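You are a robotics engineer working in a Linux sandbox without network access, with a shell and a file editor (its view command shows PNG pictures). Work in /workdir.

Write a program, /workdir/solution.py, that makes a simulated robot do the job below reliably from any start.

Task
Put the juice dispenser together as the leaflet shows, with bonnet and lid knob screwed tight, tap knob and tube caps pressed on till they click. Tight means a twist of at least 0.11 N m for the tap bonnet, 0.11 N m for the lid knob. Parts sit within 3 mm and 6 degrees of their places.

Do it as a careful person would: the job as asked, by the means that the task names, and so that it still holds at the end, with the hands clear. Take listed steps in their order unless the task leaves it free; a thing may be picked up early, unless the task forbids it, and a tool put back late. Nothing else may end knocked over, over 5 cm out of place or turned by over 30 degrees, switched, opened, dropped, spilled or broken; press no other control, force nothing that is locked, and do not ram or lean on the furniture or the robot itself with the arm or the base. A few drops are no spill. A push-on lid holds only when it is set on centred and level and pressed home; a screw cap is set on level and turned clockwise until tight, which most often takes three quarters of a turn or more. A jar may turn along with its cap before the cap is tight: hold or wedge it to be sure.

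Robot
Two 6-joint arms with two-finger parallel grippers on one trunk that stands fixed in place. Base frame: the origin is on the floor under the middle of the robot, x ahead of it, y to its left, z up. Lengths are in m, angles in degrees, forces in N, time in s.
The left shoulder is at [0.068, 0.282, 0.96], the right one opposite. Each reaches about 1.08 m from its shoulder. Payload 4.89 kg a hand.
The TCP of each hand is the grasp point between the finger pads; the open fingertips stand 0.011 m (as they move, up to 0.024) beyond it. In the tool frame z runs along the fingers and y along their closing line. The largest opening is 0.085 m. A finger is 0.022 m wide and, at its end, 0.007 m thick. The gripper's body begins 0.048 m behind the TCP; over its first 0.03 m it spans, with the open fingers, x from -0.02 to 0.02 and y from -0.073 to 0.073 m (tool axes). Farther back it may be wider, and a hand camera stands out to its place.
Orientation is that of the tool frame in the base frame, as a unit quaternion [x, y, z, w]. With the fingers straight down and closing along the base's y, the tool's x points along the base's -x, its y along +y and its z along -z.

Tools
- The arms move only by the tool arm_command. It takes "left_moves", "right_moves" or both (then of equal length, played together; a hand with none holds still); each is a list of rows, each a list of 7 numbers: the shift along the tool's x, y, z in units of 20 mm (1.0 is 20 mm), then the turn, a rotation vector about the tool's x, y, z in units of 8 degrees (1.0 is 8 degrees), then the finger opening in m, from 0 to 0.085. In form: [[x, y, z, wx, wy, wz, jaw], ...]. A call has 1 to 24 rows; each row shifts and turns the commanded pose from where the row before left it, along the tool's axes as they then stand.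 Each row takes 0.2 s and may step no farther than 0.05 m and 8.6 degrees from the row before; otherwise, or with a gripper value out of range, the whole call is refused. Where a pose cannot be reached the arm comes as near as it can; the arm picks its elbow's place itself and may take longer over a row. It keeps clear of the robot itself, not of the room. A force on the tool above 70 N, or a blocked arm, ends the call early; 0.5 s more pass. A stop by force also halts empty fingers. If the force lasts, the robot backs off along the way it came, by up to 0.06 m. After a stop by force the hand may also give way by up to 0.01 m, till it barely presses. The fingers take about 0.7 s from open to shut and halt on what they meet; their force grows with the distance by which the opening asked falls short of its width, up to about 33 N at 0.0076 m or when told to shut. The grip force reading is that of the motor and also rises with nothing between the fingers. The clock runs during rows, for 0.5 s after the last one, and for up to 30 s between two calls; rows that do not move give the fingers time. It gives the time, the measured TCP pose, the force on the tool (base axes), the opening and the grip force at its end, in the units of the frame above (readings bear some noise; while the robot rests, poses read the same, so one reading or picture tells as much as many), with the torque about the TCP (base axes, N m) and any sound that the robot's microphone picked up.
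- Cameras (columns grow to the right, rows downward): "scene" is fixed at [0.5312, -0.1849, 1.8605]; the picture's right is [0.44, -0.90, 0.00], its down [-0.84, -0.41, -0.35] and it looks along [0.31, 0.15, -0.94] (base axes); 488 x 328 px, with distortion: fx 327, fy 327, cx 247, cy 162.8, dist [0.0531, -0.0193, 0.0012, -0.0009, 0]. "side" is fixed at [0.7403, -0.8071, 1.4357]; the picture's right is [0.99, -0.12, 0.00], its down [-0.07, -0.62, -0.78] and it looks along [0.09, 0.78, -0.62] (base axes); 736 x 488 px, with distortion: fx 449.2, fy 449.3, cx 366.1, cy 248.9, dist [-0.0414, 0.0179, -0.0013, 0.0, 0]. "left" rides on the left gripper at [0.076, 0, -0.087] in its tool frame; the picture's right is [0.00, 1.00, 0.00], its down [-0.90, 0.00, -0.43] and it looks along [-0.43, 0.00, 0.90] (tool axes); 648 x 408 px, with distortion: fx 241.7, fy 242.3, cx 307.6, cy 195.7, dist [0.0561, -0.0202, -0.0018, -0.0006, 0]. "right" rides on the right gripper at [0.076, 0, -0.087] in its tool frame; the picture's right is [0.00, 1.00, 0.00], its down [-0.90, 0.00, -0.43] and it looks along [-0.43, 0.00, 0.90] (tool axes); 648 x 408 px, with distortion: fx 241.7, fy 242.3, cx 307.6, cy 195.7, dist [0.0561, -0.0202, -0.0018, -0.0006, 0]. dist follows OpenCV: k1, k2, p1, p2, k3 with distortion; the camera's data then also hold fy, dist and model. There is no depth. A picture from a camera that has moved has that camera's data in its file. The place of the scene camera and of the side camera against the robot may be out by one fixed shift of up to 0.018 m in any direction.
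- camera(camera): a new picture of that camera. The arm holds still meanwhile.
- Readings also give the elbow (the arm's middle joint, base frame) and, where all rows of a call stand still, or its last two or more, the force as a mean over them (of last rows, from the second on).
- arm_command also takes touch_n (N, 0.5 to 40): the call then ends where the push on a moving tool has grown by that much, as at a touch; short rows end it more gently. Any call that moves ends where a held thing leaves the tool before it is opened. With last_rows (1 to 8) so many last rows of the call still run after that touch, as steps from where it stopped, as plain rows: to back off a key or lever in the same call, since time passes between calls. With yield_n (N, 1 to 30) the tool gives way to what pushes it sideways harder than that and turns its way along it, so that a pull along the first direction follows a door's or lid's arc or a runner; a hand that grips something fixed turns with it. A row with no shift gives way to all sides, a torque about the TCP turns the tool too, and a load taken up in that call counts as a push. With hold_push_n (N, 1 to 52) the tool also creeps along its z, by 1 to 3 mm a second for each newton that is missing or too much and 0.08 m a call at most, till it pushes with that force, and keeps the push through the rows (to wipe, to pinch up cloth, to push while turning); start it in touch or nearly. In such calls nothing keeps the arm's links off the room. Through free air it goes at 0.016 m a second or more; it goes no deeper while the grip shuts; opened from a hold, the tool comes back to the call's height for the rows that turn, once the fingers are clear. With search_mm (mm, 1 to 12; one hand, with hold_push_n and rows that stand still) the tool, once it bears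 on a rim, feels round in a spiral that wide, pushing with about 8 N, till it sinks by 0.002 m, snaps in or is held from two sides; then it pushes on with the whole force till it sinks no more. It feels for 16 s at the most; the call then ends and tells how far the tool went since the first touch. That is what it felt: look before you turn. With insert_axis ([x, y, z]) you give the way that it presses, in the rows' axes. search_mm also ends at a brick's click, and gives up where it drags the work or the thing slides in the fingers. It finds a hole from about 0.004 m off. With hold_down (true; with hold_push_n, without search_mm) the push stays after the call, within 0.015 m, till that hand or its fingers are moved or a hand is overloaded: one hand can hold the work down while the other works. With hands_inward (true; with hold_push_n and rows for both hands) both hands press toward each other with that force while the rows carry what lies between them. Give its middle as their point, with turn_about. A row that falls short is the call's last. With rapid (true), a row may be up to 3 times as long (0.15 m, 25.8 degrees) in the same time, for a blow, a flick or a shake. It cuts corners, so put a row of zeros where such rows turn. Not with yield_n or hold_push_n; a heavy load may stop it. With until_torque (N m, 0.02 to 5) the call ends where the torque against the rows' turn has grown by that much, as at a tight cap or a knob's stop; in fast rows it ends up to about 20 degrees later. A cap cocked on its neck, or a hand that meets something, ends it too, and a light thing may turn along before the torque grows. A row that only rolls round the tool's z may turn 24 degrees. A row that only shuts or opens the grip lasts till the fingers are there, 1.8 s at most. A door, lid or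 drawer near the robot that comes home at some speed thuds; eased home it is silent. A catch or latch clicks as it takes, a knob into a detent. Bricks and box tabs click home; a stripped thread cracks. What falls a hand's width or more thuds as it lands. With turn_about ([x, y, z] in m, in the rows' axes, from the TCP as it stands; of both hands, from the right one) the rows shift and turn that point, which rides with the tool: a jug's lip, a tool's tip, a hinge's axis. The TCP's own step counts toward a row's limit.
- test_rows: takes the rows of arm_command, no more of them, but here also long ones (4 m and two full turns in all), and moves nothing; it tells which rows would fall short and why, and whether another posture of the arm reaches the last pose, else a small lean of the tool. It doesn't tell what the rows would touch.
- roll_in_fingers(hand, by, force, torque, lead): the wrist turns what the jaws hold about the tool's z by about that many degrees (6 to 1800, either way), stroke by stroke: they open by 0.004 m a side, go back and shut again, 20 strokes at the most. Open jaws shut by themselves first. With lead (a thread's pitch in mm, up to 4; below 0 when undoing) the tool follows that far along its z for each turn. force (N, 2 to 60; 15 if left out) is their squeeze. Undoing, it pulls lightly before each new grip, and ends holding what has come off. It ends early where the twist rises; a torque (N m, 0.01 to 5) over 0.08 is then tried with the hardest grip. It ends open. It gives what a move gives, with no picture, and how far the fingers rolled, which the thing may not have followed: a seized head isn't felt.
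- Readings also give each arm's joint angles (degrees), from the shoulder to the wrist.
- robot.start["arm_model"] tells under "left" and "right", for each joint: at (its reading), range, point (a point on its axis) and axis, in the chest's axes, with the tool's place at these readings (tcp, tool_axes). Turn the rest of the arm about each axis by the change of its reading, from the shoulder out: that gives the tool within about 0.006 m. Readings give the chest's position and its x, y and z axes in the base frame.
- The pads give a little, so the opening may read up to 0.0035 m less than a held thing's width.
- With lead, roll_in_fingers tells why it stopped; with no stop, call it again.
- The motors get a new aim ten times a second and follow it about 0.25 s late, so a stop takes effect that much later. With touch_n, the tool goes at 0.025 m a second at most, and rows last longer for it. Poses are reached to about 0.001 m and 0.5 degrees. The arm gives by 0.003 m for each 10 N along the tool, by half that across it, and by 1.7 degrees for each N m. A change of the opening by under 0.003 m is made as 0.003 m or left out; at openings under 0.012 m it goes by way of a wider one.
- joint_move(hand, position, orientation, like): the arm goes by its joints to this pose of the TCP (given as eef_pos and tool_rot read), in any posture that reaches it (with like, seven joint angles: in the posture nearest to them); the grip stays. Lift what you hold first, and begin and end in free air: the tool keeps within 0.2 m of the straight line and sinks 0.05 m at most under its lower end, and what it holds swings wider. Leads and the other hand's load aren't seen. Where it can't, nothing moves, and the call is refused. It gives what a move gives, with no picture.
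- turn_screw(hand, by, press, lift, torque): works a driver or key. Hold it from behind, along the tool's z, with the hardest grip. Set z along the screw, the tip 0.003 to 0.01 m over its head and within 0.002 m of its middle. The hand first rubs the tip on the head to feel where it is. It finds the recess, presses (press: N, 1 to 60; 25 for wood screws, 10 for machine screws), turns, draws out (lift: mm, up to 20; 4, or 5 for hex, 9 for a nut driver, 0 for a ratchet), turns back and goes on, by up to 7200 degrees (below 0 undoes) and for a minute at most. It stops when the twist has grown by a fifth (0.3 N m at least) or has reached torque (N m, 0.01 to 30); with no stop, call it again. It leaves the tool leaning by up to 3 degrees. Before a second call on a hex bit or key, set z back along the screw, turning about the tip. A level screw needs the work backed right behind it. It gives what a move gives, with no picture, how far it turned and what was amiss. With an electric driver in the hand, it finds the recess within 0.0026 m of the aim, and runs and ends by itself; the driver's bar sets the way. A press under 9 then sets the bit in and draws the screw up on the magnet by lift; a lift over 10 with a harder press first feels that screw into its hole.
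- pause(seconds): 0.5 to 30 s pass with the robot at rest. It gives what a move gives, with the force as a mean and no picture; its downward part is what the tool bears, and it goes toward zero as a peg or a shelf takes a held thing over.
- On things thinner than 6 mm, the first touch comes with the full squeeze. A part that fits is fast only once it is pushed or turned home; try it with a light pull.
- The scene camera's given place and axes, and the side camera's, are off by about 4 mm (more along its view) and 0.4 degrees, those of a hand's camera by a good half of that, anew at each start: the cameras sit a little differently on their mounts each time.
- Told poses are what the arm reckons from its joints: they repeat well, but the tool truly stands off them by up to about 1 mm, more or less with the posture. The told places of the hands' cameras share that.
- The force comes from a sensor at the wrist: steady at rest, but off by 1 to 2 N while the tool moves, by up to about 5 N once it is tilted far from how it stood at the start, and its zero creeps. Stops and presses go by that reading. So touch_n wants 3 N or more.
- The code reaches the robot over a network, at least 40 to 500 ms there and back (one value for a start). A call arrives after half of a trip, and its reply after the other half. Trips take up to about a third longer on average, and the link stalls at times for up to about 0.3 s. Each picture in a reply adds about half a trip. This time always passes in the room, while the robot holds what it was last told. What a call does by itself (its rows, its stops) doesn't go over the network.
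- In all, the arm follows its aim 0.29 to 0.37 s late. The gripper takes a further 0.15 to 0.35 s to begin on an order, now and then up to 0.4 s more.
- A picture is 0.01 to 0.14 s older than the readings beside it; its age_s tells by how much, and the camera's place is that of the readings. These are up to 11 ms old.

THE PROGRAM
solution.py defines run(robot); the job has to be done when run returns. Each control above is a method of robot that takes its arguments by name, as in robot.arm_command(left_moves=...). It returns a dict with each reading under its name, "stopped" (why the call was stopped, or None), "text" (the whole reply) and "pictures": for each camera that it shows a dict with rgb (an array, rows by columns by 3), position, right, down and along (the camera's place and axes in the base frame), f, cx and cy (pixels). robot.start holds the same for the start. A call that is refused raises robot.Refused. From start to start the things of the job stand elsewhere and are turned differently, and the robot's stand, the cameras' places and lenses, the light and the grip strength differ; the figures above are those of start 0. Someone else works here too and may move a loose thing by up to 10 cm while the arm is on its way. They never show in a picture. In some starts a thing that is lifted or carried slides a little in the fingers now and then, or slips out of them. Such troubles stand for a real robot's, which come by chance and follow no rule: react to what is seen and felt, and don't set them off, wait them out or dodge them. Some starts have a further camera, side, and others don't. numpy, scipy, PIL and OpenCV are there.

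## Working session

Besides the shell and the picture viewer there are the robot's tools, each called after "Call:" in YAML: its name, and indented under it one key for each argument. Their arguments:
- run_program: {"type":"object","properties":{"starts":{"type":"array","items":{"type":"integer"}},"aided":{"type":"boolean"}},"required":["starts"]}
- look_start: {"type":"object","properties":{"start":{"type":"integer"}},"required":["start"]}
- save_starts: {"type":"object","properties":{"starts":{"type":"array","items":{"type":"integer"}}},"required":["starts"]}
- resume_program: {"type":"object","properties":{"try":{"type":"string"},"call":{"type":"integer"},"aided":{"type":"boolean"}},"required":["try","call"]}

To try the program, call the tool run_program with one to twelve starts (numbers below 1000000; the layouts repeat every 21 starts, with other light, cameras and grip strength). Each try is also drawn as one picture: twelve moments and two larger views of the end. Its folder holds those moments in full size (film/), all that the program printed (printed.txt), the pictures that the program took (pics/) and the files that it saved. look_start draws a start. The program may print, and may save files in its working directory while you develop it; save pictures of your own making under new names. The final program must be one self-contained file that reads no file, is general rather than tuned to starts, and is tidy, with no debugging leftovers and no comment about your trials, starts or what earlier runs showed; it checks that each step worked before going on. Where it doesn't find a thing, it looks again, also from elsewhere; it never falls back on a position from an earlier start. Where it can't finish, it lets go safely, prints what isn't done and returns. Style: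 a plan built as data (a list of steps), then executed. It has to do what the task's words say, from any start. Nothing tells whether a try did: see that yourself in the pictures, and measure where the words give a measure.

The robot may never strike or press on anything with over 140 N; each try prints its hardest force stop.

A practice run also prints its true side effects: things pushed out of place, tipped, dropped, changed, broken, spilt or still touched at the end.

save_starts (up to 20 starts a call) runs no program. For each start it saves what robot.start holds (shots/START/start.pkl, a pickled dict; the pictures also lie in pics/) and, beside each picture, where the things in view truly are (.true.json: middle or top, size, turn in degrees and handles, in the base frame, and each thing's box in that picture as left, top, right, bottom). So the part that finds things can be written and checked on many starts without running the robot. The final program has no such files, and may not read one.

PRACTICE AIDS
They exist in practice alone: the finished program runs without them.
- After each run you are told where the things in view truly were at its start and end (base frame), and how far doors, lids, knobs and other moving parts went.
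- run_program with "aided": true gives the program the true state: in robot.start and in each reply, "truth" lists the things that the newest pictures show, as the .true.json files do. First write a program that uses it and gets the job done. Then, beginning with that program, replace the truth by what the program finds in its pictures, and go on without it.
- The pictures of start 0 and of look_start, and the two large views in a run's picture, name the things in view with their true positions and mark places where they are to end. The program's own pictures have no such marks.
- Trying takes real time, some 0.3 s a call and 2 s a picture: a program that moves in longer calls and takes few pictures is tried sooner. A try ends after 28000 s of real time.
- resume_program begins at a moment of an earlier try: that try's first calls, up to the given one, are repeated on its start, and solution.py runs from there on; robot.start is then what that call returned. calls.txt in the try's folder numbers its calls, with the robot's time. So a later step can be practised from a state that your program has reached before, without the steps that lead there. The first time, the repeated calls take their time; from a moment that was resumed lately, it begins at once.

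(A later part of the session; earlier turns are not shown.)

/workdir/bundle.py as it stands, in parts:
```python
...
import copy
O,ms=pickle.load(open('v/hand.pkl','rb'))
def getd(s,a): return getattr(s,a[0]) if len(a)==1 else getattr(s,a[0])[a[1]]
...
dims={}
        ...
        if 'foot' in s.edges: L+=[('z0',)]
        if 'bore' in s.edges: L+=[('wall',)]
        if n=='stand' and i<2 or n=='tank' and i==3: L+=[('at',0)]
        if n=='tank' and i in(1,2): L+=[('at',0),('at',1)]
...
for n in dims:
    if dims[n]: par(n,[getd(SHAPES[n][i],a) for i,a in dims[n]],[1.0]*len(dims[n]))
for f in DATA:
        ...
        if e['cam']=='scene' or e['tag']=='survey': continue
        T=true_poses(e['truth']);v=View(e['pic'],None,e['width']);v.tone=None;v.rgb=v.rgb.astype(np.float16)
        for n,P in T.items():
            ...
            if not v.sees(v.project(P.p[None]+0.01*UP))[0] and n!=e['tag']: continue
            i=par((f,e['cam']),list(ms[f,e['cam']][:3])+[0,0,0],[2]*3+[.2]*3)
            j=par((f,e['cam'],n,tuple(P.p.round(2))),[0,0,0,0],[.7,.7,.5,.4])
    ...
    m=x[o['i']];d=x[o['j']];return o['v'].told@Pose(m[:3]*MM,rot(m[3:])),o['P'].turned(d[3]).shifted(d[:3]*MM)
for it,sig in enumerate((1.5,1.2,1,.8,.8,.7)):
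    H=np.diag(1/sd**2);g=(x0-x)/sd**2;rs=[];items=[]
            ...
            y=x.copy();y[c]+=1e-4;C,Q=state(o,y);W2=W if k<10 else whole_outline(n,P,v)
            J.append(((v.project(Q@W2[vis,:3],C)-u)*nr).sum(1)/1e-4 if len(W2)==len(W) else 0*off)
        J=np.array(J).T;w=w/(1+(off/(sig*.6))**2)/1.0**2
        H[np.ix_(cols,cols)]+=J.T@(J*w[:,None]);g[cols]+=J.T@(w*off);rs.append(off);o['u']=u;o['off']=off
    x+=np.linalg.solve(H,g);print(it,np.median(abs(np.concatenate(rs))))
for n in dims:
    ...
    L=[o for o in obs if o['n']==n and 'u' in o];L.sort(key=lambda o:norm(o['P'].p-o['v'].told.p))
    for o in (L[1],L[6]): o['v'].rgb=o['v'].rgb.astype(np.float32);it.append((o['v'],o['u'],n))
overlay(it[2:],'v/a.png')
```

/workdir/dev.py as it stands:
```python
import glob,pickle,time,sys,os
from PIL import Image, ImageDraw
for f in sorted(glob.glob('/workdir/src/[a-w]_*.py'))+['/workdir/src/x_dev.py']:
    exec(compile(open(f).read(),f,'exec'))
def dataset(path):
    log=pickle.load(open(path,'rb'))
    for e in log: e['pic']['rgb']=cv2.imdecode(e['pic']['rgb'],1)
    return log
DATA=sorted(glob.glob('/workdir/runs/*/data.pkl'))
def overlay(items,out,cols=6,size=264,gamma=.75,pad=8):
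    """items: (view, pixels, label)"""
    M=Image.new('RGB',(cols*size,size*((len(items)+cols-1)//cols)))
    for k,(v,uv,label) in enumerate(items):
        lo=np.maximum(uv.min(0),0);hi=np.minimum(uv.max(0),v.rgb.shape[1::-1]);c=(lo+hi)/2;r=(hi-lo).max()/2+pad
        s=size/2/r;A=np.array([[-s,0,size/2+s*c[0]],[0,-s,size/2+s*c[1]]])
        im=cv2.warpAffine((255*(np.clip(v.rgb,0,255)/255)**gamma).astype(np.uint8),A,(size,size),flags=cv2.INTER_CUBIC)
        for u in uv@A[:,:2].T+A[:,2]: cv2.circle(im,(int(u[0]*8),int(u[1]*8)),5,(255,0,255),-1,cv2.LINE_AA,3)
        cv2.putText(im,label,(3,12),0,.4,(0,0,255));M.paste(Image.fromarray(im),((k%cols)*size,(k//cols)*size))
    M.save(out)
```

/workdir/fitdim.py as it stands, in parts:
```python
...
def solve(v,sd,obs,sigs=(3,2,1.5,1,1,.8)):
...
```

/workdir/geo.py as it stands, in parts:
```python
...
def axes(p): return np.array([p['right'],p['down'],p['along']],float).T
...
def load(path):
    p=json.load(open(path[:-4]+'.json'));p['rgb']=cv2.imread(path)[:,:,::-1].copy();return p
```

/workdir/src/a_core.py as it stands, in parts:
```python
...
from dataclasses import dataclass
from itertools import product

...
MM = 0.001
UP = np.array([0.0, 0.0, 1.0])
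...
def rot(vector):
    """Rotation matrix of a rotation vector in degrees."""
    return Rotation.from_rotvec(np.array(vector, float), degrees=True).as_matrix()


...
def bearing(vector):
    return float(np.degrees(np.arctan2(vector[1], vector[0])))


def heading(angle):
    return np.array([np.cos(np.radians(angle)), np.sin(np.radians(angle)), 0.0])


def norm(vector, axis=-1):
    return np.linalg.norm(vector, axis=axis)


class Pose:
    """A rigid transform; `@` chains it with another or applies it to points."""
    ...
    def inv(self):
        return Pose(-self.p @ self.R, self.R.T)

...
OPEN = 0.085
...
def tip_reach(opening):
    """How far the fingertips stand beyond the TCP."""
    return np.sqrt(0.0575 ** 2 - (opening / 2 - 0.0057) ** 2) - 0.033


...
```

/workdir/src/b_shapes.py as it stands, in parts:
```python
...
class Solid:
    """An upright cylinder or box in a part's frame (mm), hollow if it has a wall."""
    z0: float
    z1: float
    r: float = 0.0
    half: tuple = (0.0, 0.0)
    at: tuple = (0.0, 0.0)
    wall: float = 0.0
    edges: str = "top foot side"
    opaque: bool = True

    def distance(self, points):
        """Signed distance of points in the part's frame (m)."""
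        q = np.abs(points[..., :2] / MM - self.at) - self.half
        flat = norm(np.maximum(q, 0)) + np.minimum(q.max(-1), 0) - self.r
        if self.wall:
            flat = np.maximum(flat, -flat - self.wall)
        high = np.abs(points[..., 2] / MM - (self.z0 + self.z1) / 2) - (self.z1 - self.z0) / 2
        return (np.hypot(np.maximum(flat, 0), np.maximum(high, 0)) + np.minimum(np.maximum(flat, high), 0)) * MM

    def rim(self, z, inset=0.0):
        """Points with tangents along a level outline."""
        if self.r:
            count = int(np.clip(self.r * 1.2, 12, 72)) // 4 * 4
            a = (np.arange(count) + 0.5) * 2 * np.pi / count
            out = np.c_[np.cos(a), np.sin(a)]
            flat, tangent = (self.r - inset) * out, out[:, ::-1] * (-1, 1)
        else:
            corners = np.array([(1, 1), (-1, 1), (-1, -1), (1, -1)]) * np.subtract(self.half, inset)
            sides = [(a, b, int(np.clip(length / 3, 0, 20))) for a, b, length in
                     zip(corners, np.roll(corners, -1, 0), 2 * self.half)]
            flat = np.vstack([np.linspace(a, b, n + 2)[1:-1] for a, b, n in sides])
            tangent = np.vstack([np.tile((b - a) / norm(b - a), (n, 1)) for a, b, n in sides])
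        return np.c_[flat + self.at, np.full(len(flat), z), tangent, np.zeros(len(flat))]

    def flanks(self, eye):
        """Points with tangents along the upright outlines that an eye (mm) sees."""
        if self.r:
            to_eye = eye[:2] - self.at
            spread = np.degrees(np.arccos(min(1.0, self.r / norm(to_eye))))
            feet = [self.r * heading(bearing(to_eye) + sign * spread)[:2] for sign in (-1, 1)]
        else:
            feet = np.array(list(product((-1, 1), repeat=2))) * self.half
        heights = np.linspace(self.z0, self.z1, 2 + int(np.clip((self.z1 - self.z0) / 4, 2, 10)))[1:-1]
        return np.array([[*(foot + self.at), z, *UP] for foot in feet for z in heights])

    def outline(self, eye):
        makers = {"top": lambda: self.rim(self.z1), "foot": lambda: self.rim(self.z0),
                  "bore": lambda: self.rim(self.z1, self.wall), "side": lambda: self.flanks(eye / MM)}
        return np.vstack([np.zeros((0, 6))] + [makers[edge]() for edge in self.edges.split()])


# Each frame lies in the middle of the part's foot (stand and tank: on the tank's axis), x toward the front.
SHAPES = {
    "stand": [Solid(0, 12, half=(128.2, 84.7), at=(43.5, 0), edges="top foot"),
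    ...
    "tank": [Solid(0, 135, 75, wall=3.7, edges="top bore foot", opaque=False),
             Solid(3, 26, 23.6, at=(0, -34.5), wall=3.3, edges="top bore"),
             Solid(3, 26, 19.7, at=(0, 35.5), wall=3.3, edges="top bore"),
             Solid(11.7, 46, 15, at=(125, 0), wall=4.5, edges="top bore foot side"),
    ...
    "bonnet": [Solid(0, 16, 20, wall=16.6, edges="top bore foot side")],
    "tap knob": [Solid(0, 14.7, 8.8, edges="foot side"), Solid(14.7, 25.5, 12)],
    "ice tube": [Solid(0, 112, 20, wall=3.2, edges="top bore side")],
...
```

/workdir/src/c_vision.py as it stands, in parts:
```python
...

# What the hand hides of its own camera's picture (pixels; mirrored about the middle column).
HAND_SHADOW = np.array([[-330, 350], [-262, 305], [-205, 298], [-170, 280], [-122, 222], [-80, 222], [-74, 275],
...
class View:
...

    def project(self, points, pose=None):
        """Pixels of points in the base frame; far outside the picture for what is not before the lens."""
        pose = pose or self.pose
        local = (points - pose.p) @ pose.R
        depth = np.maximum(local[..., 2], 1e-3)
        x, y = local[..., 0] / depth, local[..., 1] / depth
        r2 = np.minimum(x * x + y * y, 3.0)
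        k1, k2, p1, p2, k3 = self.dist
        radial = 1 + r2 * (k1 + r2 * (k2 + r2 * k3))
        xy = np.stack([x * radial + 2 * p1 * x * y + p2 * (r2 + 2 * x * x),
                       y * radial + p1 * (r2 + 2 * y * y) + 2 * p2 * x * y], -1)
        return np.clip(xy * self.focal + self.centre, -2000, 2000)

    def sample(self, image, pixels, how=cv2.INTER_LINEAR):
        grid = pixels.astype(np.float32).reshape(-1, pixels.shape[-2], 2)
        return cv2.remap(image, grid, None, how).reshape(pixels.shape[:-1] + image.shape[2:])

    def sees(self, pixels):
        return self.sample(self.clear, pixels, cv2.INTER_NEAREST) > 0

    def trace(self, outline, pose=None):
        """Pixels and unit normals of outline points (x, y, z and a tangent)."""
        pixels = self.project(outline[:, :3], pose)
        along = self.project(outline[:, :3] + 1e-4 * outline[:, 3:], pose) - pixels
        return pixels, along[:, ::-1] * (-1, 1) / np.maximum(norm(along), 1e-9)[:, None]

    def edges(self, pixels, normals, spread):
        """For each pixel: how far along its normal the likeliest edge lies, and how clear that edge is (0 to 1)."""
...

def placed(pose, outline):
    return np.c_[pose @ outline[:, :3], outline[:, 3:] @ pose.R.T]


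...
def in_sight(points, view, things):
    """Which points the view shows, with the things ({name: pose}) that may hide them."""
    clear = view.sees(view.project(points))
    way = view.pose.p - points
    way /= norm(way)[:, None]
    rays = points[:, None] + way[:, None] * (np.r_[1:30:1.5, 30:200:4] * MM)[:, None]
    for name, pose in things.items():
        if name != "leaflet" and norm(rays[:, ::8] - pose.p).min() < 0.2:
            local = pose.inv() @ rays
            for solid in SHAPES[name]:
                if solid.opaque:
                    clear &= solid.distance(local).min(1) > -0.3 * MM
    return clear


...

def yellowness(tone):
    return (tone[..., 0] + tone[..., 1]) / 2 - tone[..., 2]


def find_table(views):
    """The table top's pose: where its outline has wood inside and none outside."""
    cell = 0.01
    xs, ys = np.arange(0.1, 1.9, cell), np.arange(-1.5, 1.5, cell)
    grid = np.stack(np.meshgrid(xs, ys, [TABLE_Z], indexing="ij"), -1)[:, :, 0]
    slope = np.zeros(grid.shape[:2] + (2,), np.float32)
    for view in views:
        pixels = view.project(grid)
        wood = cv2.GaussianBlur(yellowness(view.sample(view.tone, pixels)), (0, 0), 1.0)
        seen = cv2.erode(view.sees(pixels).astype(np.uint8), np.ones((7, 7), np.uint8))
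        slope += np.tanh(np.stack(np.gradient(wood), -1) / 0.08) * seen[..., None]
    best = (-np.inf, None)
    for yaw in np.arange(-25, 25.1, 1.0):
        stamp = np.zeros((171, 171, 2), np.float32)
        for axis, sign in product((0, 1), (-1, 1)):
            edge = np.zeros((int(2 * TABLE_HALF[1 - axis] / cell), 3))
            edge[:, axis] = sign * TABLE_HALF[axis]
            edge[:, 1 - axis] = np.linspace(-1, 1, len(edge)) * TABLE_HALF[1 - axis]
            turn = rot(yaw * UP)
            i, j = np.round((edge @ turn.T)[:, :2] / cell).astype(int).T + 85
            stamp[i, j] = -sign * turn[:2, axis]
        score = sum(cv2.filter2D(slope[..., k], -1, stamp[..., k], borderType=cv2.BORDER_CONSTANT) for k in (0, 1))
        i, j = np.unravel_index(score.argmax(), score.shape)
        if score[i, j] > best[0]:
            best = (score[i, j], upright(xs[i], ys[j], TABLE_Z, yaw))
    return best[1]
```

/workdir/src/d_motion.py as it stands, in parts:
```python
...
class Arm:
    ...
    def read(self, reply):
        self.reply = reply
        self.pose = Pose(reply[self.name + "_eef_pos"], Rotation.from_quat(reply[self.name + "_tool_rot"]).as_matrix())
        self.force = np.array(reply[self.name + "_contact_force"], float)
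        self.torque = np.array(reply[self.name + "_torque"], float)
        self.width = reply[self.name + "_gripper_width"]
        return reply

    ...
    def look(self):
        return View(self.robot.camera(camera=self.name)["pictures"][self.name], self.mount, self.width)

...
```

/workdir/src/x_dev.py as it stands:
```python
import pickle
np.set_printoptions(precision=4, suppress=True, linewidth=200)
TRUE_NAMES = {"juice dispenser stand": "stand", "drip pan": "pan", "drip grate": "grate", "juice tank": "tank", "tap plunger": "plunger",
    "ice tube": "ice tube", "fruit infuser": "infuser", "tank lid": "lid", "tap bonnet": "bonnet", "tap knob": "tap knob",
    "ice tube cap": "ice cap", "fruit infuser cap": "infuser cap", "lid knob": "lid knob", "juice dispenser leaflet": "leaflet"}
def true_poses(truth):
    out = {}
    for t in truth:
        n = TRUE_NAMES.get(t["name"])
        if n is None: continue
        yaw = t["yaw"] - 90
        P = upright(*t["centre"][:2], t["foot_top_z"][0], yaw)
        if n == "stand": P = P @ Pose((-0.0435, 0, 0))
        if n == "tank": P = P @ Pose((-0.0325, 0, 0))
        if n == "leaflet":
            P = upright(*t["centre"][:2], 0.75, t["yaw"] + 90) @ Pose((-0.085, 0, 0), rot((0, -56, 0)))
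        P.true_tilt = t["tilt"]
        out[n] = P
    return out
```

View /workdir/v/a.png

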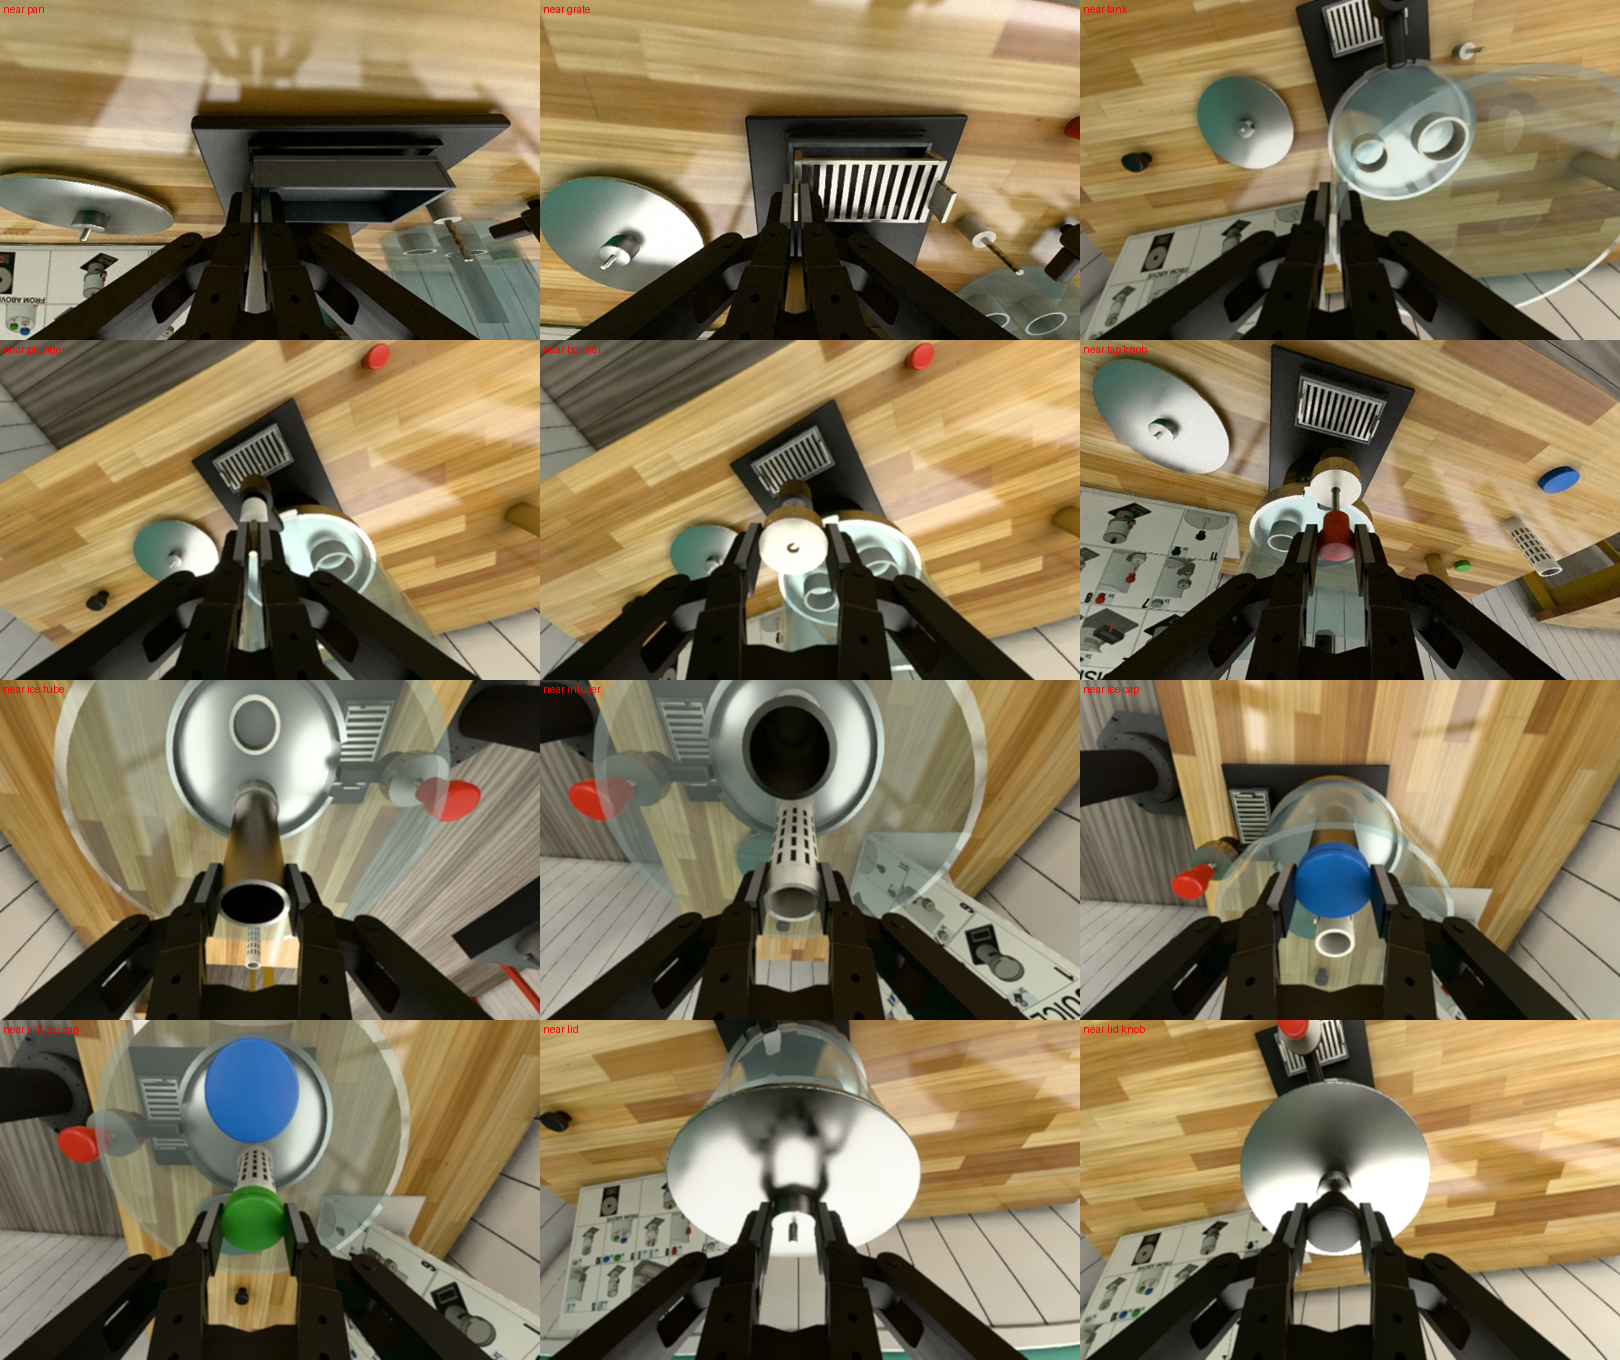

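```bash
cd /workdir && cp runs/023_start23/asm.pkl v/asm23.pkl && python3 - <<'E'
s=open('/workdir/src/b_shapes.py').read()
s=s.replace('''    """An upright cylinder or box in a part's frame (mm), hollow if it has a wall."""''','''    """An upright cylinder, cone or box in a part's frame (mm), hollow if it has a wall."""''')
s=s.replace('''    wall: float = 0.0
''','''    wall: float = 0.0
    taper: float = 0.0
''')
s=s.replace('''    def distance(self, points):
        """Signed distance of points in the part's frame (m)."""
        q = np.abs(points[..., :2] / MM - self.at) - self.half
        flat = norm(np.maximum(q, 0)) + np.minimum(q.max(-1), 0) - self.r
''','''    def radius(self, z):
        return self.r - self.taper * np.clip((self.z1 - z) / (self.z1 - self.z0), 0, 1)

    def distance(self, points):
        """Signed distance of points in the part's frame (m)."""
        q = np.abs(points[..., :2] / MM - self.at) - self.half
        flat = norm(np.maximum(q, 0)) + np.minimum(q.max(-1), 0) - self.radius(points[..., 2] / MM)
''')
s=s.replace("(self.r - inset) * out","(self.radius(z) - inset) * out")
a=s.index("        if self.r:\n            to_eye");b=s.index("    def outline")
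s=s[:a]+'''        heights = np.linspace(self.z0, self.z1, 2 + int(np.clip((self.z1 - self.z0) / 4, 2, 10)))[1:-1]
        if not self.r:
            feet = np.array(list(product((-1, 1), repeat=2))) * self.half + self.at
            return np.array([[*foot, z, *UP] for foot in feet for z in heights])
        slope, to_eye = self.taper / (self.z1 - self.z0), eye[:2] - self.at
        cosine = (self.r + slope * (eye[2] - self.z1)) / max(norm(to_eye), 1e-6)
        ways = [heading(bearing(to_eye) + sign * np.degrees(np.arccos(np.clip(cosine, -1, 1)))) for sign in (-1, 1)]
        points = [[*(self.at + self.radius(z) * way[:2]), z, *(UP + slope * way)] for way in ways for z in heights]
        return np.array(points)[:len(points) if abs(cosine) < 1 else 0]

'''+s[b:]
s=s.replace("Solid(3, 26, 23.6","Solid(4, 21, 23.6").replace("Solid(3, 26, 19.7","Solid(4, 21, 19.7")
s=s.replace('''[Solid(0, 14.7, 8.8, edges="foot side"), Solid(14.7, 25.5, 12)]''','''[Solid(0, 25, 12.5, taper=4)]''')
open('/workdir/src/b_shapes.py','w').write(s)

s=open('/workdir/src/c_vision.py').read()
a=s.index("# What the hand hides");b=s.index("    def project")
s=s[:a]+'''
def hand_shadow(opening):
    """The border of what the left half of the hand hides from its camera (tool frame)."""
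    w, tip = opening / 2 / MM, tip_reach(opening) / MM
    return np.array([(22, 75, -62), (17, w + 34, tip - 46), (15, w + 19, tip - 39), (12, w + 17, tip - 19),
                     (12.5, w + 8.5, tip - 8), (12.5, w + 8.5, tip + 1), (12.5, w - 1, tip + 1), (-12, w - 1, tip + 1),
                     (-12, w - 1, tip - 38), (-12, max(w - 8, 0), tip - 50), (30, 0, -52), (45, 0, -60), (45, 45, -62)]) * MM


class View:
    """A picture with its camera. A hand's picture comes with the hand's pose and opening, and with
    the correction of the camera's told place on it."""

    def __init__(self, picture, tool=None, opening=OPEN, mount=Pose()):
        told = Pose(picture["position"], np.array([picture[k] for k in ("right", "down", "along")], float).T)
        self.pose, self.tool, self.opening = told @ mount, tool, opening
        self.focal = np.array([picture["f"], picture.get("fy", picture["f"])])
        self.centre = np.array([picture["cx"], picture["cy"]])
        self.dist = np.array(picture.get("dist", np.zeros(5)), float)
        self.rgb = cv2.GaussianBlur(np.asarray(picture["rgb"], np.float32)[:, :, :3], (0, 0), 0.6)
        self.clear = np.zeros(self.rgb.shape[:2], np.uint8)
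        self.clear[3:-3, 3:-3] = 1
        for sign in (-1, 1) if tool else ():
            cv2.fillPoly(self.clear, [self.project(tool @ (hand_shadow(opening) * (1, sign, 1))).astype(np.int32)], 0)

    @cached_property
    def grain(self):
        return edge_grain(self.rgb, 0.05)

'''+s[b:]
s=s.replace('''    def project(self, points, pose=None):
        """Pixels of points in the base frame; far outside the picture for what is not before the lens."""
        pose = pose or self.pose
        local = (points - pose.p) @ pose.R
''','''    def project(self, points):
        """Pixels of points in the base frame; far outside the picture for what is not before the lens."""
        local = (points - self.pose.p) @ self.pose.R
''').replace("def trace(self, outline, pose=None)","def trace(self, outline)").replace("outline[:, :3], pose)","outline[:, :3])").replace("outline[:, 3:], pose)","outline[:, 3:])")
s=s.replace('''def placed(''','''def edge_grain(rgb, faint):
    """For each pixel: the direction across its edge as (cos 2a, sin 2a), shorter where the edge is faint."""
    dx, dy = (cv2.Sobel(rgb, cv2.CV_32F, *order, scale=0.125) for order in ((1, 0), (0, 1)))
    xx, yy, xy = (dx * dx).sum(2), (dy * dy).sum(2), (dx * dy).sum(2)
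    floor = (faint * (cv2.blur(rgb.mean(2), (7, 7)) + 25)) ** 2
    return np.stack([xx - yy, 2 * xy], -1) / (xx + yy + floor)[..., None]


def doubled(directions):
    x, y = directions[..., 0], directions[..., 1]
    return np.stack([x * x - y * y, 2 * x * y], -1)


def placed(''')
s=s.replace('''    clear = view.sees(view.project(points))
''','''    clear = view.sees(view.project(points))
    if view.tool:
        clear |= (np.abs(view.tool.inv() @ points) < (0.03, view.opening / 2 - MM, 0.03)).all(1)
''')
s=s.replace('''def yellowness(tone):
    return (tone[..., 0] + tone[..., 1]) / 2 - tone[..., 2]
''','''def nudged(pose, change):
    return Pose(pose.p + change[:3] * MM, rot(change[3:]) @ pose.R)


def fit_outline(pose, sights, freedom, spreads=(2.0, 1.4, 1.0, 0.8, 0.7)):
    """Moves a pose till its outlines, as (view, outline) pairs, lie on edges in the pictures.

    `freedom` tells how far it may shift (mm) and turn about the base's axes. Gives the pose and
    for each view the support of each outline point (0 to 1).
    """
    change, support = np.zeros(6), []
    for spread in spreads:
        stiffness = np.diag(1 / (np.square(freedom) + 1e-8))
        pull, now, support = -stiffness @ change, nudged(pose, change), []
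        for view, outline in sights:
            world = placed(now, outline)
            pixels, normals = view.trace(world)
            offset, clearness = view.edges(pixels, normals, spread)
            moved = view.project(world[:, :3] + 0.1 * MM * np.eye(3)[:, None]) - pixels
            shift = 10 * (moved * normals).sum(2).T
            slopes = np.c_[shift, np.radians(np.cross((world[:, :3] - now.p) / MM, shift))]
            weight = clearness / (1 + (offset / (0.6 * spread)) ** 2)
            stiffness += slopes.T @ (slopes * weight[:, None])
            pull += slopes.T @ (weight * offset)
            support.append(clearness * np.exp(-0.5 * (offset / 0.9) ** 2))
        change += np.linalg.solve(stiffness, pull)
    return nudged(pose, change), support


def yellowness(rgb):
    tone = np.log(rgb + 25)
    return (tone[..., 0] + tone[..., 1]) / 2 - tone[..., 2]
''').replace("view.sample(view.tone, pixels)","view.sample(view.rgb, pixels)")
open('/workdir/src/c_vision.py','w').write(s)
s=open('/workdir/src/a_core.py').read()
s=s.replace("from itertools","from functools import cached_property\nfrom itertools")
open('/workdir/src/a_core.py','w').write(s)
s=open('/workdir/src/d_motion.py').read()
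s=s.replace('[self.name], self.mount, self.width)','[self.name], self.pose, self.width, self.mount)')
open('/workdir/src/d_motion.py','w').write(s)
E
cat >> dev.py <<'E'

def mnt(m): return Pose(m[:3]*MM,rot(m[3:]))
def view(e,m=None):
    return View(e['pic'],e['tool'] and Pose(*e['tool']),e['width'],Pose() if m is None else m if isinstance(m,Pose) else mnt(m))
E
cat > t1.py <<'E'
from dev import *
L=[e for e in dataset('v/asm23.pkl') if e['tag'] in('near grate','near ice cap','near tap knob')]+[dataset(DATA[1])[3]]
M=Image.new('RGB',(1296,460))
for k,e in enumerate(L):
    v=view(e);im=(255*(v.rgb/255)**.6).astype(np.uint8);im[cv2.Canny(v.clear*255,10,10)>0]=(255,0,255);M.paste(Image.fromarray(im[178:]),(k%2*648,k//2*230))
M.save('v/a.png')
import json
print([ (t['name'],t['size']) for t in dataset(DATA[1])[0]['truth']])
E
python3 t1.py
```

```text
[('juice dispenser stand', [0.17, 0.257, 0.126]), ('drip pan', [0.1, 0.056, 0.02]), ('drip grate', [0.093, 0.049, 0.031]), ('juice tank', [0.15, 0.215, 0.135]), ('tap plunger', [0.02, 0.02, 0.058]), ('ice tube', [0.04, 0.04, 0.112]), ('fruit infuser', [0.032, 0.032, 0.112]), ('tank lid', [0.154, 0.154, 0.038]), ('tap bonnet', [0.04, 0.04, 0.016]), ('tap knob', [0.025, 0.025, 0.026]), ('ice tube cap', [0.047, 0.047, 0.015]), ('fruit infuser cap', [0.039, 0.039, 0.015]), ('lid knob', [0.034, 0.034, 0.029])]
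```

View /workdir/v/a.png

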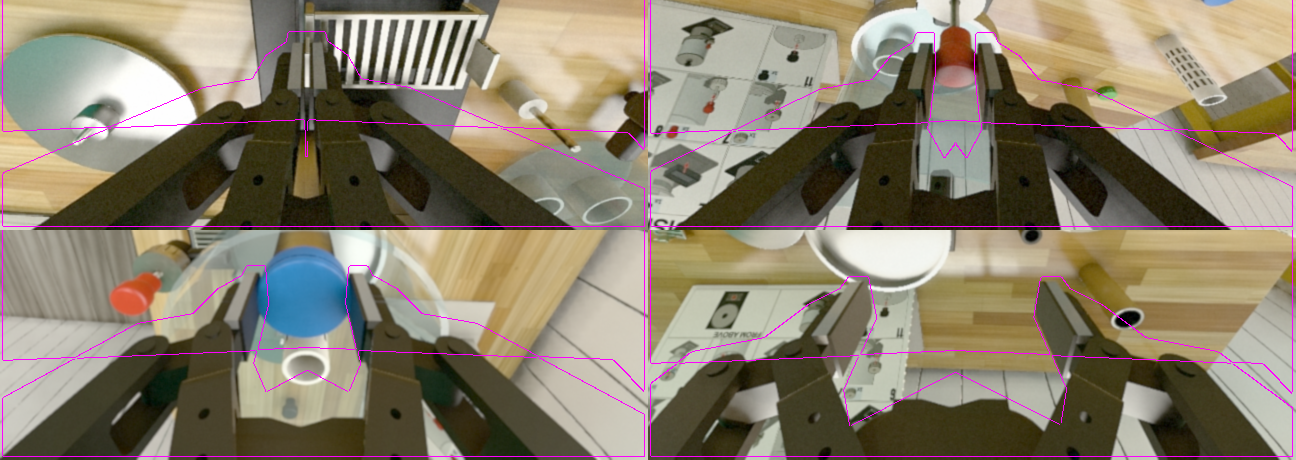

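```bash
cd /workdir && python3 - <<'E'
s=open('/workdir/src/c_vision.py').read()
a=s.index("    return np.array([(22, 75");b=s.index("class View")
s=s[:a]+'''    return np.array([(13, 72, -72), (11, w + 34, tip - 49), (10, w + 23, tip - 45), (9, w + 14, tip - 20),
                     (11.5, w + 8, tip - 8), (11.5, w + 8, tip), (11.5, w - 0.5, tip), (-11, w - 0.5, tip),
                     (-11, w - 1, tip - 38), (-20, max(w - 5, 0), tip - 55), (22, min(w, 18), -60), (22, 0, -60),
                     (0, 0, -85), (0, 72, -85)]) * MM


'''+s[b:]
open('/workdir/src/c_vision.py','w').write(s)
s=open('/workdir/bundle.py').read()
s=s.replace("v=View(e['pic'],None,e['width']);v.tone=None;","v=view(e);v.told=v.pose;")
s=s.replace("J.append(((v.project(Q@W2[vis,:3],C)-u)*nr).sum(1)/1e-4 if len(W2)==len(W) else 0*off)","C0=v.pose;v.pose=C;J.append(((v.project(Q@W2[vis,:3])-u)*nr).sum(1)/1e-4 if len(W2)==len(W) else 0*off);v.pose=C0")
s=s.replace("if 'bore' in s.edges: L+=[('wall',)]","if 'bore' in s.edges: L+=[('wall',)]\n        if s.taper: L+=[('taper',)]")
s=s.replace("[1.0]*len(dims[n])","[0.3 if a[0] in('z1','z0') and not(n=='stand' and i==0 or 'knob' in n or n in('lid','grate')) else 1.0 for i,a in dims[n]]")
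s=s.replace("enumerate((1.5,1.2,1,.8,.8,.7))","enumerate((2,1.5,1.5,1.2,1.2,1,1,1,.8,.8,.8,.7,.7))").replace("x+=np.linalg.solve(H,g);print(it,np.median(abs(np.concatenate(rs))))","x+=np.linalg.solve(H,g)*(1.5 if it<11 else 1)")
s=s.replace("O,ms=pickle.load(open('v/hand.pkl','rb'))","ms=pickle.load(open('v/mounts.pkl','rb'))").replace("list(ms[f,e['cam']][:3])+[0,0,0]","list(ms[f,e['cam']])")
s=s.replace("it.append((o['v'],o['u'],n))","it.append((o['v'],o['u'][::2],n))")
open('/workdir/bundle.py','w').write(s)
E
python3 t1.py >/dev/null; cp v/a.png v/b.png; time python3 bundle.py
```

```text
644 883
stand 0half0=127.3 0half1=84.2 0z1=11.3 0z0=-1.1 0at0=43.3 1half0=31.3 1half1=53.4 1z1=16.4 1wall=2.5 1at0=129.6 2r=57.8 4r=81.0 4z1=125.9 4wall=5.4
pan 0half0=27.8 0half1=49.8 0z1=19.6 0z0=0.2 0wall=2.8
grate 0half0=24.3 0half1=45.9 0z1=15.7 1half0=10.7 1half1=1.2 1z1=30.8 1at1=44.6 2half0=10.7 2half1=1.2 2z1=30.5 2at1=-44.8
tank 0r=74.9 0z1=133.9 0z0=0.3 0wall=3.7 1r=23.6 1z1=24.8 1wall=3.3 1at0=-0.0 1at1=-34.0 2r=19.6 2z1=24.7 2wall=3.3 2at0=-0.0 2at1=36.0 3r=14.8 3z1=44.8 3z0=10.9 3wall=4.5 3at0=124.9
plunger 0r=10.0 0z1=23.9 0z0=1.0 1r=2.9 1z1=57.0
bonnet 0r=20.0 0z1=15.9 0z0=-0.3 0wall=16.6
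tap knob 0r=12.6 0z1=23.2 0z0=-0.4 0taper=3.9
ice tube 0r=19.9 0z1=111.9 0wall=3.2
infuser 0r=15.9 0z1=111.9 0z0=0.4 0wall=3.2
ice cap 0r=23.3 0z1=14.3 0z0=-0.4
infuser cap 0r=19.3 0z1=14.4 0z0=-0.4
lid 0r=76.5 0z1=11.4 1r=13.8 1z1=25.6 1z0=12.1 2r=2.6 2z1=37.8
lid knob 0r=10.9 0z0=-0.1 1r=16.8 1z1=26.6 1z0=16.6
[-0.0632 -0.4476 -0.078  -0.0836  0.0034  0.0166] [1.0845 0.8416 3.0393 0.1356 0.1382 0.122 ]
[-0.0096 -0.1557  0.3269 -0.0054  0.0062 -0.0071] [0.1635 0.1626 0.1507 0.0864 0.0503 0.022 ]
[0.064  0.0866 0.1147 0.0191 0.0177 0.0134]
stand [-0.02 -0.08 -0.12 -0.12] [0.35 0.58 0.23 0.21]
pan [ 0.02  0.11 -0.03 -0.09] [0.45 0.63 0.12 0.27]
grate [ 0.02  0.21 -0.    0.02] [0.28 0.37 0.22 0.29]
tank [ 0.23 -0.17  0.81 -0.16] [0.48 0.47 0.26 0.13]
plunger [ 0.08  0.01 -0.01 -0.  ] [0.44 0.46 0.14 0.  ]
bonnet [ 0.22 -0.15 -0.08 -0.  ] [0.36 0.6  0.14 0.  ]
tap knob [ 0.05 -0.24 -0.05 -0.  ] [0.41 0.56 0.12 0.  ]
ice tube [-0.03 -0.07 -0.02  0.  ] [0.21 0.33 0.11 0.  ]
infuser [ 0.05 -0.    0.09  0.  ] [0.31 0.47 0.15 0.  ]
ice cap [ 0.28 -0.25 -0.16  0.  ] [0.37 0.6  0.12 0.  ]
infuser cap [ 0.24 -0.22 -0.13 -0.  ] [0.42 0.37 0.14 0.  ]
lid [ 0.02  0.11 -0.02  0.  ] [0.43 0.56 0.14 0.  ]
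lid knob [-0.03  0.05 -0.04  0.  ] [0.26 0.41 0.16 0.  ]
real	3m30.077s
user	3m29.652s
sys	0m0.592s
```

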